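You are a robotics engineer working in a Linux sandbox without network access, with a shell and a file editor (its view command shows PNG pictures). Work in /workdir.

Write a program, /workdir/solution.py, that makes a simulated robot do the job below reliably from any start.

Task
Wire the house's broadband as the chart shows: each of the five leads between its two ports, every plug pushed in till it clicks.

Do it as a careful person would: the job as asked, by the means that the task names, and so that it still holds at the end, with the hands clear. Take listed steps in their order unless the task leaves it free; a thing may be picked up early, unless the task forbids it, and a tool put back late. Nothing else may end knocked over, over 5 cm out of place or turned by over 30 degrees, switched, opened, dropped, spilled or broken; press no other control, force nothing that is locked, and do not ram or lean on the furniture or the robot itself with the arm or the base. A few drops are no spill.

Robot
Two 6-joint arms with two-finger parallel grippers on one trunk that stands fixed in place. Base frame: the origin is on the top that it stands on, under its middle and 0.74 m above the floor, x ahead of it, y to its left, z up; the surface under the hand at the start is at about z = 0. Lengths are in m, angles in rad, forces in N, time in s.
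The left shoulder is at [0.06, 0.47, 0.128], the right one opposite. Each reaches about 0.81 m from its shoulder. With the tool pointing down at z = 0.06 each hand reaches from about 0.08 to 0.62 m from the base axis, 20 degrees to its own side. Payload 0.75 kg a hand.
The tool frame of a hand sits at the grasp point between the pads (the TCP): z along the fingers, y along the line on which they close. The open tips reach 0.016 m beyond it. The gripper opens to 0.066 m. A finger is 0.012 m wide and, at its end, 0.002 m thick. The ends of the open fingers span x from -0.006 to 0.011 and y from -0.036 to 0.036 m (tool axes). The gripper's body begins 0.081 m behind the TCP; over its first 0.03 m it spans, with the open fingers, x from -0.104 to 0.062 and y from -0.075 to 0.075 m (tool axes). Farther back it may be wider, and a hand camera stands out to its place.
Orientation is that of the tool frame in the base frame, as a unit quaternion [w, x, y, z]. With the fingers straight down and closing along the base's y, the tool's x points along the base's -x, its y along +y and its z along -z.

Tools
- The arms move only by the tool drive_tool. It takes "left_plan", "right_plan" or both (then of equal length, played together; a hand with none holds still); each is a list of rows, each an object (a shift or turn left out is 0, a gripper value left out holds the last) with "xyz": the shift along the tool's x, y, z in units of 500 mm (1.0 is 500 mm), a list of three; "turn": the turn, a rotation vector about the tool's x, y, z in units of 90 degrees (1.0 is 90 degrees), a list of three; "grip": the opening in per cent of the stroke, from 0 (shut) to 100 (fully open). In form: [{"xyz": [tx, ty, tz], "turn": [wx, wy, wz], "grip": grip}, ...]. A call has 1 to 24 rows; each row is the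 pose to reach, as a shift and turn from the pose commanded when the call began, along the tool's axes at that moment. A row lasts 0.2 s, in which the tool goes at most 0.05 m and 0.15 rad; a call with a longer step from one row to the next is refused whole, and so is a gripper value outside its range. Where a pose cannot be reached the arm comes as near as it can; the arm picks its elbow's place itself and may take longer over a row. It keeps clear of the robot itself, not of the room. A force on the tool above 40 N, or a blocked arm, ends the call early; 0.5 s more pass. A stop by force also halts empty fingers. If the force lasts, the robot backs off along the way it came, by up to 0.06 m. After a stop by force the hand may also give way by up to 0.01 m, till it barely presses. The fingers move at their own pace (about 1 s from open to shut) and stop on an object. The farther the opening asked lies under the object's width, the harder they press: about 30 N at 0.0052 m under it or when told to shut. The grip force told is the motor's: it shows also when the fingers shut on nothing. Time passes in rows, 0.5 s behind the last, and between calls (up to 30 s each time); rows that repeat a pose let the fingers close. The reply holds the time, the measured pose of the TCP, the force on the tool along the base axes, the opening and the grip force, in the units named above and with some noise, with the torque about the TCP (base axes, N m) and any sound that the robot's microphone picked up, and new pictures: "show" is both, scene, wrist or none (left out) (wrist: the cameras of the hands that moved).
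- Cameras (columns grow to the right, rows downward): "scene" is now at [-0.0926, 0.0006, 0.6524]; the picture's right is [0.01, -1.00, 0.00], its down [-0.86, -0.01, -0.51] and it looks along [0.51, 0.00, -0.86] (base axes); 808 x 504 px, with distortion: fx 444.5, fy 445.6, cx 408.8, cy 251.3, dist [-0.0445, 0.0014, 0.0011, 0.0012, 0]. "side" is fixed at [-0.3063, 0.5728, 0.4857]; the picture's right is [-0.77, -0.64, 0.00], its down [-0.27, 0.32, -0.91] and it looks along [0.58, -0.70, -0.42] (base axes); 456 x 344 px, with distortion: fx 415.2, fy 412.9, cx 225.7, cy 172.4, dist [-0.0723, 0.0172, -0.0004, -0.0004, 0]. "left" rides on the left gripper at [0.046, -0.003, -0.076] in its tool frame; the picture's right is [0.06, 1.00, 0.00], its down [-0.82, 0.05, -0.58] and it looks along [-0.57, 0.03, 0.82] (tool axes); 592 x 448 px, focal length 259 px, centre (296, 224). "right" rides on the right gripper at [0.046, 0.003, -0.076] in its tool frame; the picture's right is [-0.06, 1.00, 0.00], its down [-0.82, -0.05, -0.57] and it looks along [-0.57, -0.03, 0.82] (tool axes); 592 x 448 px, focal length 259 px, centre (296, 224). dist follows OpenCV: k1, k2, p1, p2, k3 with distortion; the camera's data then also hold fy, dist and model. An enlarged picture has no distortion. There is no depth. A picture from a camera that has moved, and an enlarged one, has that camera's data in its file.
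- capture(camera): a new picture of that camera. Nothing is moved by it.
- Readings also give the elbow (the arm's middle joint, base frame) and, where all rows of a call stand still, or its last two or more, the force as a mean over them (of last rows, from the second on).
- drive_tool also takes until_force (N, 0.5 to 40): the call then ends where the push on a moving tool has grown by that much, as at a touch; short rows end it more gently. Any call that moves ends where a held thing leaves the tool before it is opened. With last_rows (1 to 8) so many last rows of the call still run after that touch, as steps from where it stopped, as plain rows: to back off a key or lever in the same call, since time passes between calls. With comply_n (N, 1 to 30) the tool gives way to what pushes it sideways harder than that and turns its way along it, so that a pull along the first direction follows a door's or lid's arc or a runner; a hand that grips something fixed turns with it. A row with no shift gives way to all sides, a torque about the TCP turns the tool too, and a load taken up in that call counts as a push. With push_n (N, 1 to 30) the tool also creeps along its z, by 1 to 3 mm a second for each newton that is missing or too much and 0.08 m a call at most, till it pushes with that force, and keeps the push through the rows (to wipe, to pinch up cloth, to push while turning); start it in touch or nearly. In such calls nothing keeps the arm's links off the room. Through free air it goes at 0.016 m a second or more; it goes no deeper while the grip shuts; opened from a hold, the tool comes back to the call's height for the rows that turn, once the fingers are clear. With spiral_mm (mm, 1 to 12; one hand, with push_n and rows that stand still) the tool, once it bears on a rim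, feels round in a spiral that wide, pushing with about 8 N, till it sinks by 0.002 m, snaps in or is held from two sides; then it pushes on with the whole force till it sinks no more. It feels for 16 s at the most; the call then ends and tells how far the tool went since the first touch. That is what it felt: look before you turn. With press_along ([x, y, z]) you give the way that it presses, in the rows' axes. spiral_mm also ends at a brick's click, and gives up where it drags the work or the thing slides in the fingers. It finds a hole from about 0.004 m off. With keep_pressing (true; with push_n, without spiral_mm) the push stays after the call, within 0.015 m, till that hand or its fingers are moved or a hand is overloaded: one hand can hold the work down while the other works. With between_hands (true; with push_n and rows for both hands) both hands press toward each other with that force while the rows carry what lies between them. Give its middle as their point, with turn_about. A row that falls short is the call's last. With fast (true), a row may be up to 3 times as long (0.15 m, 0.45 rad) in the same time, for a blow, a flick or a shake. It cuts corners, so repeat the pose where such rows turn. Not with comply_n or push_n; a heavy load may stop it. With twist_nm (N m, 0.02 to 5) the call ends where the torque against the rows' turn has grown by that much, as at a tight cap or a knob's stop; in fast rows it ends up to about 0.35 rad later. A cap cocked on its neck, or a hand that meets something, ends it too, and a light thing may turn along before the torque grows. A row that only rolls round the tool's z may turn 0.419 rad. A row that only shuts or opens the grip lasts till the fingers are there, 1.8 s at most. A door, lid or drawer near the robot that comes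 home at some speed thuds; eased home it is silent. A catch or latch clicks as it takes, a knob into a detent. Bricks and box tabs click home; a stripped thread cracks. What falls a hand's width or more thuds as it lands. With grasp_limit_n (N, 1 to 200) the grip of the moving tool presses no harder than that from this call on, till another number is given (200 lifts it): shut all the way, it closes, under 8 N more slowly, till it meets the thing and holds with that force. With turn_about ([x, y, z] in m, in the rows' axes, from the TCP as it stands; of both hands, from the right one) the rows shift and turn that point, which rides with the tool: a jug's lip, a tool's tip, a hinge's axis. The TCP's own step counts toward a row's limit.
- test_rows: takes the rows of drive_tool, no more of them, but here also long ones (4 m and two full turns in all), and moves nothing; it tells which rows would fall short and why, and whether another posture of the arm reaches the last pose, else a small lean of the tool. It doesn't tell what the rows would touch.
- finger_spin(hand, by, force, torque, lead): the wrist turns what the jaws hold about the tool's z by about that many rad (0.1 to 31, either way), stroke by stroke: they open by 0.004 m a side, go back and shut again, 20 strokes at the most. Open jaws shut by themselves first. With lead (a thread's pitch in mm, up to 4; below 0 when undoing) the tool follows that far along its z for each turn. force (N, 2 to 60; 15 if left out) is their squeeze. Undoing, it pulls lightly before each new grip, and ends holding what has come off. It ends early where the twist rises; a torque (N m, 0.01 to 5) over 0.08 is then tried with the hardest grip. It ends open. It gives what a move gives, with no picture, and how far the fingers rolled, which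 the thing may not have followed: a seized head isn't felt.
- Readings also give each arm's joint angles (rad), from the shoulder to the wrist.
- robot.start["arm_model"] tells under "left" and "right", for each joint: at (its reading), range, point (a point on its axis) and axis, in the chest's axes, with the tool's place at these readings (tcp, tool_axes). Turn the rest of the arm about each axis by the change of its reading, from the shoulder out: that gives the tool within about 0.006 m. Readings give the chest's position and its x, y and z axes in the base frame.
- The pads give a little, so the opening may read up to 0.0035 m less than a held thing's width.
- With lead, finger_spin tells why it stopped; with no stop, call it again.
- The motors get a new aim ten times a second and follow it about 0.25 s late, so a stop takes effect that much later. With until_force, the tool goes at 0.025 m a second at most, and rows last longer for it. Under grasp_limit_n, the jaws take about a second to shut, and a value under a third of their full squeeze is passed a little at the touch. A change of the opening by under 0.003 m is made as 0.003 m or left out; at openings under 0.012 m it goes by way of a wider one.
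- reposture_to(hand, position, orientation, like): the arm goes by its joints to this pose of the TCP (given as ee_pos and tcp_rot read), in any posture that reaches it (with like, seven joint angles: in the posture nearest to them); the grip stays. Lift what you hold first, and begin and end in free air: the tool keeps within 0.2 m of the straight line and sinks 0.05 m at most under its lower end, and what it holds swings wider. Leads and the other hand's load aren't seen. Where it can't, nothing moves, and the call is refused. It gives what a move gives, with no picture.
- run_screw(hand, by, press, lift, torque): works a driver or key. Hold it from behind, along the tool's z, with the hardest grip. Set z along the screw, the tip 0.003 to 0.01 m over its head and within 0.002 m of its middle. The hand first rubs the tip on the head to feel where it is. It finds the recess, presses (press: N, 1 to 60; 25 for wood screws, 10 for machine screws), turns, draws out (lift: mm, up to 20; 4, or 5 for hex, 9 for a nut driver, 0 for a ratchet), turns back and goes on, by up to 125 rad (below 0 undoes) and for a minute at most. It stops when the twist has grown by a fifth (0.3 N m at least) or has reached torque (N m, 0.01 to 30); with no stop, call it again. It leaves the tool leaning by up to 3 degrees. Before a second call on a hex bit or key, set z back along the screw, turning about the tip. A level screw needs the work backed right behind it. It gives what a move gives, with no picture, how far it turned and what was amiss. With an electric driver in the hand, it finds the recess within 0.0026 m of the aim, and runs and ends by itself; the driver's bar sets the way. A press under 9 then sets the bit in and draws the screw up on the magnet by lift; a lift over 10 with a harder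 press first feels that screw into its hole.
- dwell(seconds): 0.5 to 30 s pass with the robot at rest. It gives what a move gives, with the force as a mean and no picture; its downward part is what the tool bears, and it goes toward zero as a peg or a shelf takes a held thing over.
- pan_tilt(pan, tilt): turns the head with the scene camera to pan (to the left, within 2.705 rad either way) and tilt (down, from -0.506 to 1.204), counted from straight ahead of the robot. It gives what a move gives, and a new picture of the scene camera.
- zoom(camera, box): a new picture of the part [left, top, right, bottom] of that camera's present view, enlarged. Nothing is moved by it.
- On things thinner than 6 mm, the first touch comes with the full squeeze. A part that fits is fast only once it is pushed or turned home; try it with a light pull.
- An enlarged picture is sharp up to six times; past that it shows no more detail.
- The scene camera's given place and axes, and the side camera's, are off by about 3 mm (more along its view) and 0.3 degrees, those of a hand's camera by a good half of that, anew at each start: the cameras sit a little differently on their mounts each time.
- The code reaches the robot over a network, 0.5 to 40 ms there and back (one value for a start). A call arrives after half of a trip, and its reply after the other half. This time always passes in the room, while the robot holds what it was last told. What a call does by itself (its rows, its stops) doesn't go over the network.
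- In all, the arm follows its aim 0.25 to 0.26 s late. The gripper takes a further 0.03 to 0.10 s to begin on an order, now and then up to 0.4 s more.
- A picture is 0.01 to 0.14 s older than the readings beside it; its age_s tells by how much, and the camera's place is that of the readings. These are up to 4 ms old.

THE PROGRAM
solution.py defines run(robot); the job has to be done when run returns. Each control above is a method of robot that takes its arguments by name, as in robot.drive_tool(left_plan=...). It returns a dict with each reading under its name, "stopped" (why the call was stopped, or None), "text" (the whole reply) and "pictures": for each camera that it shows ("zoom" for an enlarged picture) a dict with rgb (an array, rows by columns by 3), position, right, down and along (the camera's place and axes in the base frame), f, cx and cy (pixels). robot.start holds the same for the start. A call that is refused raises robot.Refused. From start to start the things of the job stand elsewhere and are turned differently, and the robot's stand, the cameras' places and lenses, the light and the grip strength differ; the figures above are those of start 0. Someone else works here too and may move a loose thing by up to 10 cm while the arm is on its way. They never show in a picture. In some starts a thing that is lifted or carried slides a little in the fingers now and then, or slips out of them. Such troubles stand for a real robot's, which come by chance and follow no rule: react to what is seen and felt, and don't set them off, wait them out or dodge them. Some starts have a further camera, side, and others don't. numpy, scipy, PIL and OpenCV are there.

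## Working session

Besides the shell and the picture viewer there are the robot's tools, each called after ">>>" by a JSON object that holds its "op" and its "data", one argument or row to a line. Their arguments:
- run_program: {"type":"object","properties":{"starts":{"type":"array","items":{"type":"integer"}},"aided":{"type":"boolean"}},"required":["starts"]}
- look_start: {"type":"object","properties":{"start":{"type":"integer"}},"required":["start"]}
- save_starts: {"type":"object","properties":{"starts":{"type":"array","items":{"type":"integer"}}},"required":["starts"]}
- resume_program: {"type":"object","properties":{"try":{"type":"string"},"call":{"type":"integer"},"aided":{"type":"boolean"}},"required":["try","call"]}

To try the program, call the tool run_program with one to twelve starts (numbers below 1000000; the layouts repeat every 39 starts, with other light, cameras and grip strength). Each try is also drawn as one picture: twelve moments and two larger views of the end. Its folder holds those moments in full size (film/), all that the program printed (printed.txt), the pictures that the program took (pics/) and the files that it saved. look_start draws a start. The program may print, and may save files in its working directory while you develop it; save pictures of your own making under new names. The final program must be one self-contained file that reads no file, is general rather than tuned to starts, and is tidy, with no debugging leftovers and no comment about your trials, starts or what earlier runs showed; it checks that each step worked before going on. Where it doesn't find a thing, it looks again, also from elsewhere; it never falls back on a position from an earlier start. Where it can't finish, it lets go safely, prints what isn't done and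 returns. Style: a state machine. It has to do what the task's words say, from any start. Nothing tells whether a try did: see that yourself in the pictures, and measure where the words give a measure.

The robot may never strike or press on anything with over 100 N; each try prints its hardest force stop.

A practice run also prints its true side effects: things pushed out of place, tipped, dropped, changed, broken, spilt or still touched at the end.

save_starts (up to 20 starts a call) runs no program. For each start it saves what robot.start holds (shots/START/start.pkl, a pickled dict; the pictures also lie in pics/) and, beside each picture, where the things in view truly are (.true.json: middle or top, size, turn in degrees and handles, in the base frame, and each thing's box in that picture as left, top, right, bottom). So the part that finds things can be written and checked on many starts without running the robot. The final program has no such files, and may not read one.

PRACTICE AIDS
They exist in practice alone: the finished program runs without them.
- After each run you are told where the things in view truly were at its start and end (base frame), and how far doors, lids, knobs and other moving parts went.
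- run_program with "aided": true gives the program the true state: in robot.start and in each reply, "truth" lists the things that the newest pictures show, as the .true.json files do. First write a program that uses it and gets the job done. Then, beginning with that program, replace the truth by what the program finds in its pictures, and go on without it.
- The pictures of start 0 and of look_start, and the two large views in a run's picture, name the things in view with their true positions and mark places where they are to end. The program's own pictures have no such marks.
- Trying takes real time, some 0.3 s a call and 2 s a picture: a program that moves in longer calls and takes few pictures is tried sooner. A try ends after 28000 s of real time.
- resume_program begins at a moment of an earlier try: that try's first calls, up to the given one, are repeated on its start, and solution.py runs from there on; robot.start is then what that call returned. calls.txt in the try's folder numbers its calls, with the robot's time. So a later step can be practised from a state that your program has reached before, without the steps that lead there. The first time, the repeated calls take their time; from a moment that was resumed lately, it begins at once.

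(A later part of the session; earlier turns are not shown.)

>>> {"op": "run_program", "data": {
  "starts": [20011,48213,77777,130505,254321,390017,512346,640088,803219,951230]
}}

```text
start 20011: the program ran to its end; ended at 564 s after 340 calls; force stops 0; side effects: none; picture: runs/086_start20011/film.png
truly, at the start (base frame, m): grey lead middle [0.159, 0.253, 0.003]; grey plug middle [0.289, 0.26, 0.006], turned -103.0 degrees; grey plug middle [0.272, 0.19, 0.006], turned -103.0 degrees; blue lead middle [0.134, -0.035, 0.003]; blue plug middle [0.262, -0.052, 0.006], turned -114.0 degrees; blue plug middle [0.233, -0.118, 0.006], turned -114.0 degrees; green lead middle [0.228, 0.096, 0.003]; green plug middle [0.353, 0.13, 0.006], turned -91.0 degrees; green plug middle [0.352, 0.058, 0.006], turned -91.0 degrees; yellow lead middle [0.251, -0.263, 0.003]; yellow plug middle [0.356, -0.187, 0.006], turned -70.0 degrees; yellow plug middle [0.381, -0.254, 0.006], turned -70.0 degrees; red lead middle [0.234, -0.09, 0.005]; red plug middle [0.324, 0.0, 0.006], turned -61.0 degrees; red plug middle [0.359, -0.063, 0.006], turned -61.0 degrees; wiring chart middle [0.636, -0.092, 0.173], turned -90.0 degrees
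truly, at the end (base frame, m): grey lead middle [0.304, 0.131, 0.029]; grey plug middle [0.424, 0.185, 0.054], turned -90.0 degrees; grey plug middle [0.424, 0.084, 0.054], turned -90.0 degrees; blue lead middle [0.307, -0.075, 0.029]; blue plug middle [0.423, -0.03, 0.054], turned -90.0 degrees; blue plug middle [0.424, -0.161, 0.054], turned -92.0 degrees; green lead middle [0.316, -0.084, 0.032]; green plug middle [0.424, 0.038, 0.054], turned -90.0 degrees; green plug middle [0.424, -0.204, 0.054], turned -90.0 degrees; yellow lead middle [0.31, -0.169, 0.029]; yellow plug middle [0.423, -0.064, 0.054], turned -89.0 degrees; yellow plug middle [0.424, -0.246, 0.054], turned -89.0 degrees; red lead middle [0.324, -0.137, 0.032]; red plug middle [0.424, 0.004, 0.054], turned -89.0 degrees; red plug middle [0.424, -0.288, 0.054], turned -91.0 degrees

start 48213: the program ran to its end; ended at 688 s after 392 calls; force stops 0; side effects: none; picture: runs/086_start48213/film.png
truly, at the start (base frame, m): grey lead middle [0.094, 0.225, 0.004]; grey plug middle [0.229, 0.224, 0.006], turned -107.0 degrees; grey plug middle [0.193, 0.147, 0.007], turned -108.0 degrees; blue lead middle [0.134, -0.092, 0.003]; blue plug middle [0.262, -0.077, 0.006], turned -99.0 degrees; blue plug middle [0.25, -0.148, 0.006], turned -99.0 degrees; green lead middle [0.2, 0.165, 0.003]; green plug middle [0.324, 0.203, 0.006], turned -89.0 degrees; green plug middle [0.325, 0.131, 0.006], turned -89.0 degrees; yellow lead middle [0.229, -0.283, 0.003]; yellow plug middle [0.356, -0.308, 0.006], turned -117.0 degrees; yellow plug middle [0.323, -0.372, 0.006], turned -117.0 degrees; red lead middle [0.213, 0.019, 0.003]; red plug middle [0.321, 0.09, 0.006],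 turned -73.0 degrees; red plug middle [0.343, 0.021, 0.006], turned -73.0 degrees; wiring chart middle [0.599, -0.008, 0.173], turned -90.0 degrees
truly, at the end (base frame, m): grey lead middle [0.253, 0.186, 0.029]; grey plug middle [0.374, 0.235, 0.054], turned -91.0 degrees; grey plug middle [0.373, 0.134, 0.054], turned -90.0 degrees; blue lead middle [0.256, -0.047, 0.026]; blue plug middle [0.374, 0.02, 0.054], turned -89.0 degrees; blue plug middle [0.374, -0.112, 0.054], turned -90.0 degrees; green lead middle [0.265, -0.033, 0.034]; green plug middle [0.374, 0.088, 0.054], turned -91.0 degrees; green plug middle [0.374, -0.154, 0.054], turned -90.0 degrees; yellow lead middle [0.258, -0.105, 0.03]; yellow plug middle [0.374, -0.014, 0.054], turned -90.0 degrees; yellow plug middle [0.374, -0.196, 0.054], turned -90.0 degrees; red lead middle [0.274, -0.091, 0.033]; red plug middle [0.374, 0.054, 0.054], turned -90.0 degrees; red plug middle [0.373, -0.238, 0.054], turned -92.0 degrees

start 77777: the program ran to its end; ended at 747 s after 423 calls; force stops 0; side effects: none; picture: runs/086_start77777/film.png
truly, at the start (base frame, m): grey lead middle [0.224, 0.264, 0.003]; grey plug middle [0.353, 0.249, 0.006], turned -113.0 degrees; grey plug middle [0.325, 0.183, 0.006], turned -113.0 degrees; blue lead middle [0.159, -0.085, 0.004]; blue plug middle [0.286, -0.06, 0.007], turned -95.0 degrees; blue plug middle [0.28, -0.132, 0.006], turned -95.0 degrees; green lead middle [0.295, 0.113, 0.003]; green plug middle [0.424, 0.103, 0.006], turned -111.0 degrees; green plug middle [0.399, 0.036, 0.006], turned -111.0 degrees; yellow lead middle [0.301, -0.192, 0.003]; yellow plug middle [0.427, -0.167, 0.006], turned -95.0 degrees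; yellow plug middle [0.421, -0.239, 0.006], turned -95.0 degrees; red lead middle [0.279, -0.059, 0.006]; red plug middle [0.377, -0.029, 0.006], turned -62.0 degrees; red plug middle [0.411, -0.093, 0.006], turned -62.0 degrees; wiring chart middle [0.684, -0.106, 0.173], turned -89.0 degrees
truly, at the end (base frame, m): grey lead middle [0.354, 0.133, 0.029]; grey plug middle [0.474, 0.185, 0.054], turned -91.0 degrees; grey plug middle [0.474, 0.084, 0.054], turned -90.0 degrees; blue lead middle [0.356, -0.099, 0.025]; blue plug middle [0.474, -0.03, 0.054], turned -89.0 degrees; blue plug middle [0.474, -0.162, 0.054], turned -90.0 degrees; green lead middle [0.365, -0.082, 0.032]; green plug middle [0.474, 0.038, 0.054], turned -89.0 degrees; green plug middle [0.474, -0.204, 0.054], turned -91.0 degrees; yellow lead middle [0.359, -0.156, 0.03]; yellow plug middle [0.474, -0.064, 0.054], turned -90.0 degrees; yellow plug middle [0.474, -0.246, 0.054], turned -89.0 degrees; red lead middle [0.378, -0.13, 0.034]; red plug middle [0.473, 0.004, 0.054], turned -89.0 degrees; red plug middle [0.474, -0.288, 0.054], turned -92.0 degrees

start 130505: the program ran to its end; ended at 753 s after 435 calls; force stops 0; side effects: none; picture: runs/086_start130505/film.png
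truly, at the start (base frame, m): grey lead middle [0.224, 0.264, 0.003]; grey plug middle [0.353, 0.249, 0.006], turned -113.0 degrees; grey plug middle [0.325, 0.183, 0.006], turned -113.0 degrees; blue lead middle [0.159, -0.085, 0.004]; blue plug middle [0.286, -0.06, 0.007], turned -95.0 degrees; blue plug middle [0.28, -0.132, 0.006], turned -95.0 degrees; green lead middle [0.295, 0.113, 0.003]; green plug middle [0.424, 0.103, 0.006], turned -111.0 degrees; green plug middle [0.399, 0.036, 0.006], turned -111.0 degrees; yellow lead middle [0.301, -0.192, 0.003]; yellow plug middle [0.427, -0.167, 0.006], turned -95.0 degrees; yellow plug middle [0.421, -0.239, 0.006], turned -95.0 degrees; red lead middle [0.279, -0.059, 0.006]; red plug middle [0.377, -0.029, 0.006], turned -62.0 degrees; red plug middle [0.411, -0.093, 0.006], turned -62.0 degrees; wiring chart middle [0.684, -0.106, 0.173], turned -89.0 degrees
truly, at the end (base frame, m): grey lead middle [0.354, 0.133, 0.029]; grey plug middle [0.474, 0.185, 0.054], turned -90.0 degrees; grey plug middle [0.474, 0.084, 0.054], turned -90.0 degrees; blue lead middle [0.356, -0.099, 0.025]; blue plug middle [0.474, -0.03, 0.054], turned -89.0 degrees; blue plug middle [0.474, -0.162, 0.054], turned -90.0 degrees; green lead middle [0.364, -0.08, 0.032]; green plug middle [0.474, 0.038, 0.054], turned -89.0 degrees; green plug middle [0.473, -0.203, 0.054], turned -92.0 degrees; yellow lead middle [0.358, -0.156, 0.03]; yellow plug middle [0.474, -0.064, 0.054], turned -90.0 degrees; yellow plug middle [0.474, -0.246, 0.054], turned -89.0 degrees; red lead middle [0.379, -0.131, 0.034]; red plug middle [0.474, 0.004, 0.054], turned -89.0 degrees; red plug middle [0.474, -0.288, 0.054], turned -91.0 degrees
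lift: the plug has slid too far in the fingers

start 254321: the program ran to its end; ended at 538 s after 321 calls; force stops 0; side effects: none; picture: runs/086_start254321/film.png
truly, at the start (base frame, m): grey lead middle [0.308, 0.237, 0.003]; grey plug middle [0.437, 0.244, 0.006], turned -103.0 degrees; grey plug middle [0.421, 0.173, 0.006], turned -103.0 degrees; blue lead middle [0.162, -0.053, 0.003]; blue plug middle [0.292, -0.046, 0.006], turned -103.0 degrees; blue plug middle [0.274, -0.116, 0.007], turned -103.0 degrees; green lead middle [0.274, 0.093, 0.003]; green plug middle [0.403, 0.106, 0.006], turned -100.0 degrees; green plug middle [0.39, 0.035, 0.006], turned -101.0 degrees; yellow lead middle [0.299, -0.355, 0.003]; yellow plug middle [0.425, -0.326, 0.006], turned -93.0 degrees; yellow plug middle [0.421, -0.398, 0.006], turned -93.0 degrees; red lead middle [0.308, -0.126, 0.003]; red plug middle [0.436, -0.104, 0.006], turned -96.0 degrees; red plug middle [0.428, -0.176, 0.006], turned -96.0 degrees; wiring chart middle [0.697, -0.05, 0.173], turned -90.0 degrees
truly, at the end (base frame, m): grey lead middle [0.353, 0.133, 0.028]; grey plug middle [0.473, 0.185, 0.054], turned -91.0 degrees; grey plug middle [0.474, 0.084, 0.054], turned -90.0 degrees; blue lead middle [0.359, -0.089, 0.022]; blue plug middle [0.474, -0.03, 0.054], turned -90.0 degrees; blue plug middle [0.474, -0.162, 0.054], turned -90.0 degrees; green lead middle [0.365, -0.083, 0.033]; green plug middle [0.474, 0.038, 0.054], turned -90.0 degrees; green plug middle [0.474, -0.204, 0.054], turned -90.0 degrees; yellow lead middle [0.358, -0.156, 0.028]; yellow plug middle [0.474, -0.064, 0.054], turned -89.0 degrees; yellow plug middle [0.474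, -0.246, 0.054], turned -90.0 degrees; red lead middle [0.377, -0.141, 0.029]; red plug middle [0.474, 0.004, 0.054], turned -90.0 degrees; red plug middle [0.474, -0.288, 0.054], turned -90.0 degrees

start 390017: the program ran to its end; ended at 632 s after 373 calls; force stops 0; side effects: none; picture: runs/086_start390017/film.png
truly, at the start (base frame, m): grey lead middle [0.326, 0.361, 0.003]; grey plug middle [0.451, 0.395, 0.006], turned -91.0 degrees; grey plug middle [0.45, 0.323, 0.006], turned -91.0 degrees; blue lead middle [0.227, -0.135, 0.003]; blue plug middle [0.35, -0.109, 0.006], turned -92.0 degrees; blue plug middle [0.352, -0.178, 0.006], turned -97.0 degrees; green lead middle [0.217, 0.194, 0.003]; green plug middle [0.346, 0.205, 0.006], turned -102.0 degrees; green plug middle [0.332, 0.134, 0.006], turned -102.0 degrees; yellow lead middle [0.246, -0.328, 0.003]; yellow plug middle [0.366, -0.278, 0.006], turned -83.0 degrees; yellow plug middle [0.374, -0.349, 0.006], turned -83.0 degrees; red lead middle [0.193, -0.018, 0.003]; red plug middle [0.331, 0.006, 0.006], turned -89.0 degrees; red plug middle [0.303, -0.056, 0.006], turned -88.0 degrees; wiring chart middle [0.642, 0.052, 0.173], turned -91.0 degrees
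truly, at the end (base frame, m): grey lead middle [0.304, 0.183, 0.028]; grey plug middle [0.424, 0.235, 0.054], turned -90.0 degrees; grey plug middle [0.424, 0.134, 0.054], turned -90.0 degrees; blue lead middle [0.306, -0.047, 0.026]; blue plug middle [0.424, 0.02, 0.054], turned -89.0 degrees; blue plug middle [0.424, -0.112, 0.054], turned -90.0 degrees; green lead middle [0.314, -0.033, 0.034]; green plug middle [0.424, 0.088, 0.054], turned -91.0 degrees; green plug middle [0.423, -0.154, 0.054], turned -91.0 degrees; yellow lead middle [0.308, -0.105, 0.029]; yellow plug middle [0.424, -0.014, 0.054], turned -90.0 degrees; yellow plug middle [0.424, -0.196, 0.054], turned -91.0 degrees; red lead middle [0.324, -0.093, 0.032]; red plug middle [0.423, 0.053, 0.054], turned -88.0 degrees; red plug middle [0.424, -0.238, 0.054], turned -91.0 degrees

start 512346: the program ran to its end; ended at 612 s after 354 calls; force stops 0; side effects: none; picture: runs/086_start512346/film.png
truly, at the start (base frame, m): grey lead middle [0.278, 0.363, 0.003]; grey plug middle [0.404, 0.392, 0.006], turned -93.0 degrees; grey plug middle [0.4, 0.32, 0.006], turned -93.0 degrees; blue lead middle [0.21, -0.042, 0.003]; blue plug middle [0.316, 0.032, 0.006], turned -71.0 degrees; blue plug middle [0.339, -0.036, 0.006], turned -71.0 degrees; green lead middle [0.279, 0.236, 0.003]; green plug middle [0.406, 0.26, 0.006], turned -95.0 degrees; green plug middle [0.4, 0.188, 0.006], turned -95.0 degrees; yellow lead middle [0.218, -0.245, 0.003]; yellow plug middle [0.334, -0.188, 0.006], turned -80.0 degrees; yellow plug middle [0.347, -0.259, 0.006], turned -80.0 degrees; red lead middle [0.275, 0.039, 0.004]; red plug middle [0.396, 0.086, 0.006], turned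 -84.0 degrees; red plug middle [0.403, 0.014, 0.006], turned -84.0 degrees; wiring chart middle [0.685, 0.096, 0.173], turned -91.0 degrees
truly, at the end (base frame, m): grey lead middle [0.354, 0.233, 0.029]; grey plug middle [0.474, 0.285, 0.054], turned -90.0 degrees; grey plug middle [0.474, 0.184, 0.054], turned -90.0 degrees; blue lead middle [0.355, 0.002, 0.027]; blue plug middle [0.474, 0.07, 0.054], turned -90.0 degrees; blue plug middle [0.473, -0.062, 0.054], turned -91.0 degrees; green lead middle [0.364, 0.017, 0.034]; green plug middle [0.473, 0.138, 0.054], turned -90.0 degrees; green plug middle [0.474, -0.104, 0.054], turned -90.0 degrees; yellow lead middle [0.358, -0.055, 0.029]; yellow plug middle [0.474, 0.036, 0.054], turned -90.0 degrees; yellow plug middle [0.474, -0.146, 0.054], turned -90.0 degrees; red lead middle [0.375, -0.042, 0.028]; red plug middle [0.473, 0.104, 0.054], turned -89.0 degrees; red plug middle [0.473, -0.187, 0.054], turned -92.0 degrees

start 640088: the program ran to its end; ended at 635 s after 367 calls; force stops 0; side effects: none; picture: runs/086_start640088/film.png
truly, at the start (base frame, m): grey lead middle [0.273, 0.423, 0.003]; grey plug middle [0.402, 0.436, 0.006], turned -101.0 degrees; grey plug middle [0.389, 0.365, 0.006], turned -101.0 degrees; blue lead middle [0.175, -0.01, 0.003]; blue plug middle [0.302, -0.038, 0.006], turned -118.0 degrees; blue plug middle [0.268, -0.101, 0.006], turned -118.0 degrees; green lead middle [0.259, 0.316, 0.003]; green plug middle [0.388, 0.302, 0.006], turned -113.0 degrees; green plug middle [0.36, 0.235, 0.006], turned -113.0 degrees; yellow lead middle [0.23, -0.153, 0.003]; yellow plug middle [0.359, -0.163, 0.006], turned -110.0 degrees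; yellow plug middle [0.334, -0.231, 0.006], turned -111.0 degrees; red lead middle [0.227, 0.166, 0.003]; red plug middle [0.354, 0.191, 0.006], turned -95.0 degrees; red plug middle [0.347, 0.119, 0.006], turned -95.0 degrees; wiring chart middle [0.646, 0.0, 0.173], turned -88.0 degrees
truly, at the end (base frame, m): grey lead middle [0.303, 0.233, 0.029]; grey plug middle [0.424, 0.285, 0.054], turned -90.0 degrees; grey plug middle [0.423, 0.184, 0.054], turned -90.0 degrees; blue lead middle [0.305, 0.001, 0.027]; blue plug middle [0.424, 0.07, 0.054], turned -90.0 degrees; blue plug middle [0.424, -0.062, 0.054], turned -90.0 degrees; green lead middle [0.314, 0.017, 0.035]; green plug middle [0.424, 0.138, 0.054], turned -90.0 degrees; green plug middle [0.424, -0.104, 0.054], turned -91.0 degrees; yellow lead middle [0.308, -0.055, 0.029]; yellow plug middle [0.424, 0.036, 0.054], turned -90.0 degrees; yellow plug middle [0.424, -0.146, 0.054], turned -91.0 degrees; red lead middle [0.327, -0.042, 0.028]; red plug middle [0.423, 0.104, 0.054], turned -90.0 degrees; red plug middle [0.425, -0.188, 0.054], turned -90.0 degrees

start 803219: the program ran to its end; ended at 680 s after 402 calls; force stops 0; side effects: none; picture: runs/086_start803219/film.png
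truly, at the start (base frame, m): grey lead middle [0.036, 0.138, 0.003]; grey plug middle [0.144, 0.209, 0.006], turned -73.0 degrees; grey plug middle [0.166, 0.14, 0.006], turned -73.0 degrees; blue lead middle [0.162, -0.02, 0.004]; blue plug middle [0.289, 0.001, 0.006], turned -95.0 degrees; blue plug middle [0.282, -0.071, 0.006], turned -95.0 degrees; green lead middle [0.13, 0.117, 0.004]; green plug middle [0.241, 0.158, 0.006], turned -74.0 degrees; green plug middle [0.261, 0.089, 0.006], turned -74.0 degrees; yellow lead middle [0.08, -0.253, 0.003]; yellow plug middle [0.208, -0.242, 0.006], turned -101.0 degrees; yellow plug middle [0.195, -0.313, 0.006], turned -101.0 degrees; red lead middle [0.156, 0.021, 0.003]; red plug middle [0.284, 0.036, 0.006], turned -99.0 degrees; red plug middle [0.273, -0.035, 0.006], turned -99.0 degrees; wiring chart middle [0.545, 0.0, 0.173], turned -90.0 degrees
truly, at the end (base frame, m): grey lead middle [0.203, 0.188, 0.029]; grey plug middle [0.323, 0.236, 0.054], turned -92.0 degrees; grey plug middle [0.324, 0.134, 0.054], turned -90.0 degrees; blue lead middle [0.205, -0.049, 0.025]; blue plug middle [0.323, 0.02, 0.054], turned -89.0 degrees; blue plug middle [0.324, -0.112, 0.054], turned -90.0 degrees; green lead middle [0.217, -0.02, 0.033]; green plug middle [0.324, 0.088, 0.054], turned -90.0 degrees; green plug middle [0.323, -0.154, 0.054], turned -91.0 degrees; yellow lead middle [0.208, -0.104, 0.03]; yellow plug middle [0.324, -0.014, 0.054], turned -90.0 degrees; yellow plug middle [0.325, -0.196, 0.054], turned -90.0 degrees; red lead middle [0.223, -0.09, 0.033]; red plug middle [0.323, 0.054, 0.054], turned -89.0 degrees; red plug middle [0.323, -0.237, 0.054], turned -92.0 degrees

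start 951230: the program ran to its end; ended at 591 s after 350 calls; force stops 0; side effects: none; picture: runs/086_start951230/film.png
truly, at the start (base frame, m): grey lead middle [0.273, 0.423, 0.003]; grey plug middle [0.402, 0.436, 0.006], turned -101.0 degrees; grey plug middle [0.389, 0.365, 0.006], turned -101.0 degrees; blue lead middle [0.175, -0.01, 0.003]; blue plug middle [0.302, -0.038, 0.006], turned -118.0 degrees; blue plug middle [0.268, -0.101, 0.006], turned -118.0 degrees; green lead middle [0.259, 0.316, 0.003]; green plug middle [0.388, 0.302, 0.006], turned -113.0 degrees; green plug middle [0.36, 0.235, 0.006], turned -113.0 degrees; yellow lead middle [0.23, -0.153, 0.003]; yellow plug middle [0.359, -0.163, 0.006], turned -110.0 degrees; yellow plug middle [0.334, -0.231, 0.006], turned -111.0 degrees; red lead middle [0.227, 0.166, 0.003]; red plug middle [0.354, 0.191, 0.006], turned -95.0 degrees; red plug middle [0.347, 0.119, 0.006], turned -95.0 degrees; wiring chart middle [0.646, 0.0, 0.173], turned -88.0 degrees
truly, at the end (base frame, m): grey lead middle [0.304, 0.232, 0.028]; grey plug middle [0.424, 0.285, 0.054], turned -90.0 degrees; grey plug middle [0.424, 0.184, 0.054], turned -90.0 degrees; blue lead middle [0.305, 0.001, 0.027]; blue plug middle [0.424, 0.07, 0.054], turned -89.0 degrees; blue plug middle [0.423, -0.062, 0.054], turned -91.0 degrees; green lead middle [0.315, 0.017, 0.034]; green plug middle [0.424, 0.138, 0.054], turned -90.0 degrees; green plug middle [0.425, -0.104, 0.054], turned -90.0 degrees; yellow lead middle [0.308, -0.056, 0.03]; yellow plug middle [0.424, 0.036, 0.054], turned -90.0 degrees; yellow plug middle [0.425, -0.146, 0.054], turned -90.0 degrees; red lead middle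 [0.327, -0.042, 0.028]; red plug middle [0.424, 0.104, 0.054], turned -90.0 degrees; red plug middle [0.425, -0.188, 0.054], turned -90.0 degrees
```

```bash
cd /workdir && md5sum solution.py && grep -H . runs/08[56]_*/printed.txt | cut -c1-190; echo; grep -lE "Not done|no click|come out" runs/08[56]_*/printed.txt | wc -l; grep -nE "^(import|from) " solution.py
```

```text
78624b356d8270728842da733e1de52e  solution.py
runs/085_start1044/printed.txt:carry: the plug has slid too far in the fingers
runs/085_start1045/printed.txt:lift: the plug has slid too far in the fingers
runs/085_start1045/printed.txt:lift: the right arm stopped in row 12 (right hand): the held thing left the tool; the commanded pose is now the measured one
runs/085_start1046/printed.txt:straddle: the fingers did not get down beside the lead
runs/085_start1046/printed.txt:grasp: the fingers did not close on the lead alone
runs/086_start130505/printed.txt:lift: the plug has slid too far in the fingers

0
9:import itertools
10:from contextlib import suppress
11:from dataclasses import dataclass, replace
13:import cv2
14:import numpy as np
15:from scipy import ndimage
16:from scipy.optimize import linear_sum_assignment
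17:from scipy.spatial.transform import Rotation
```

View /workdir/runs/085_start1045/film.png

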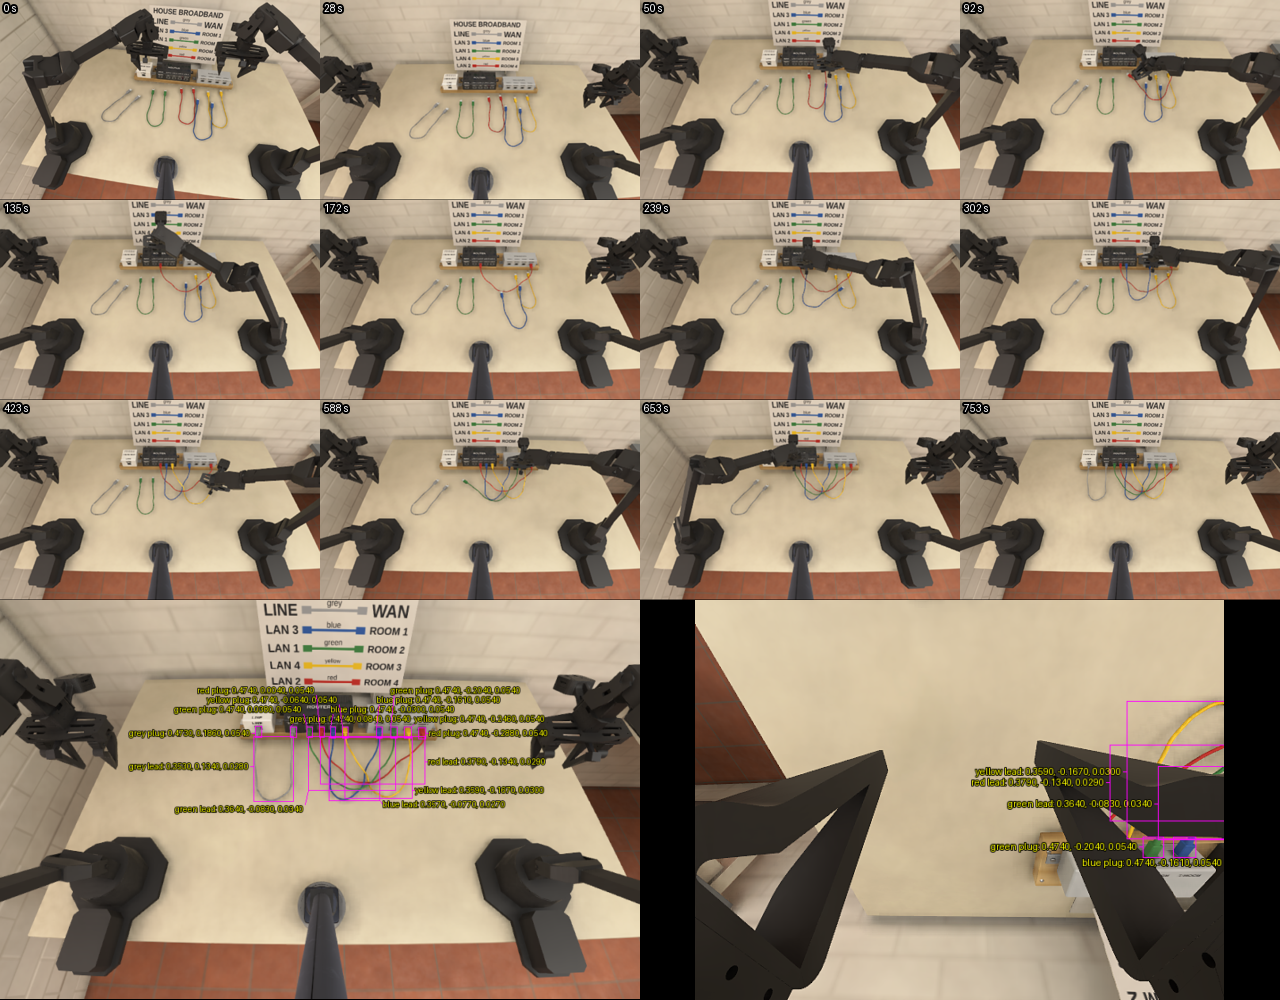

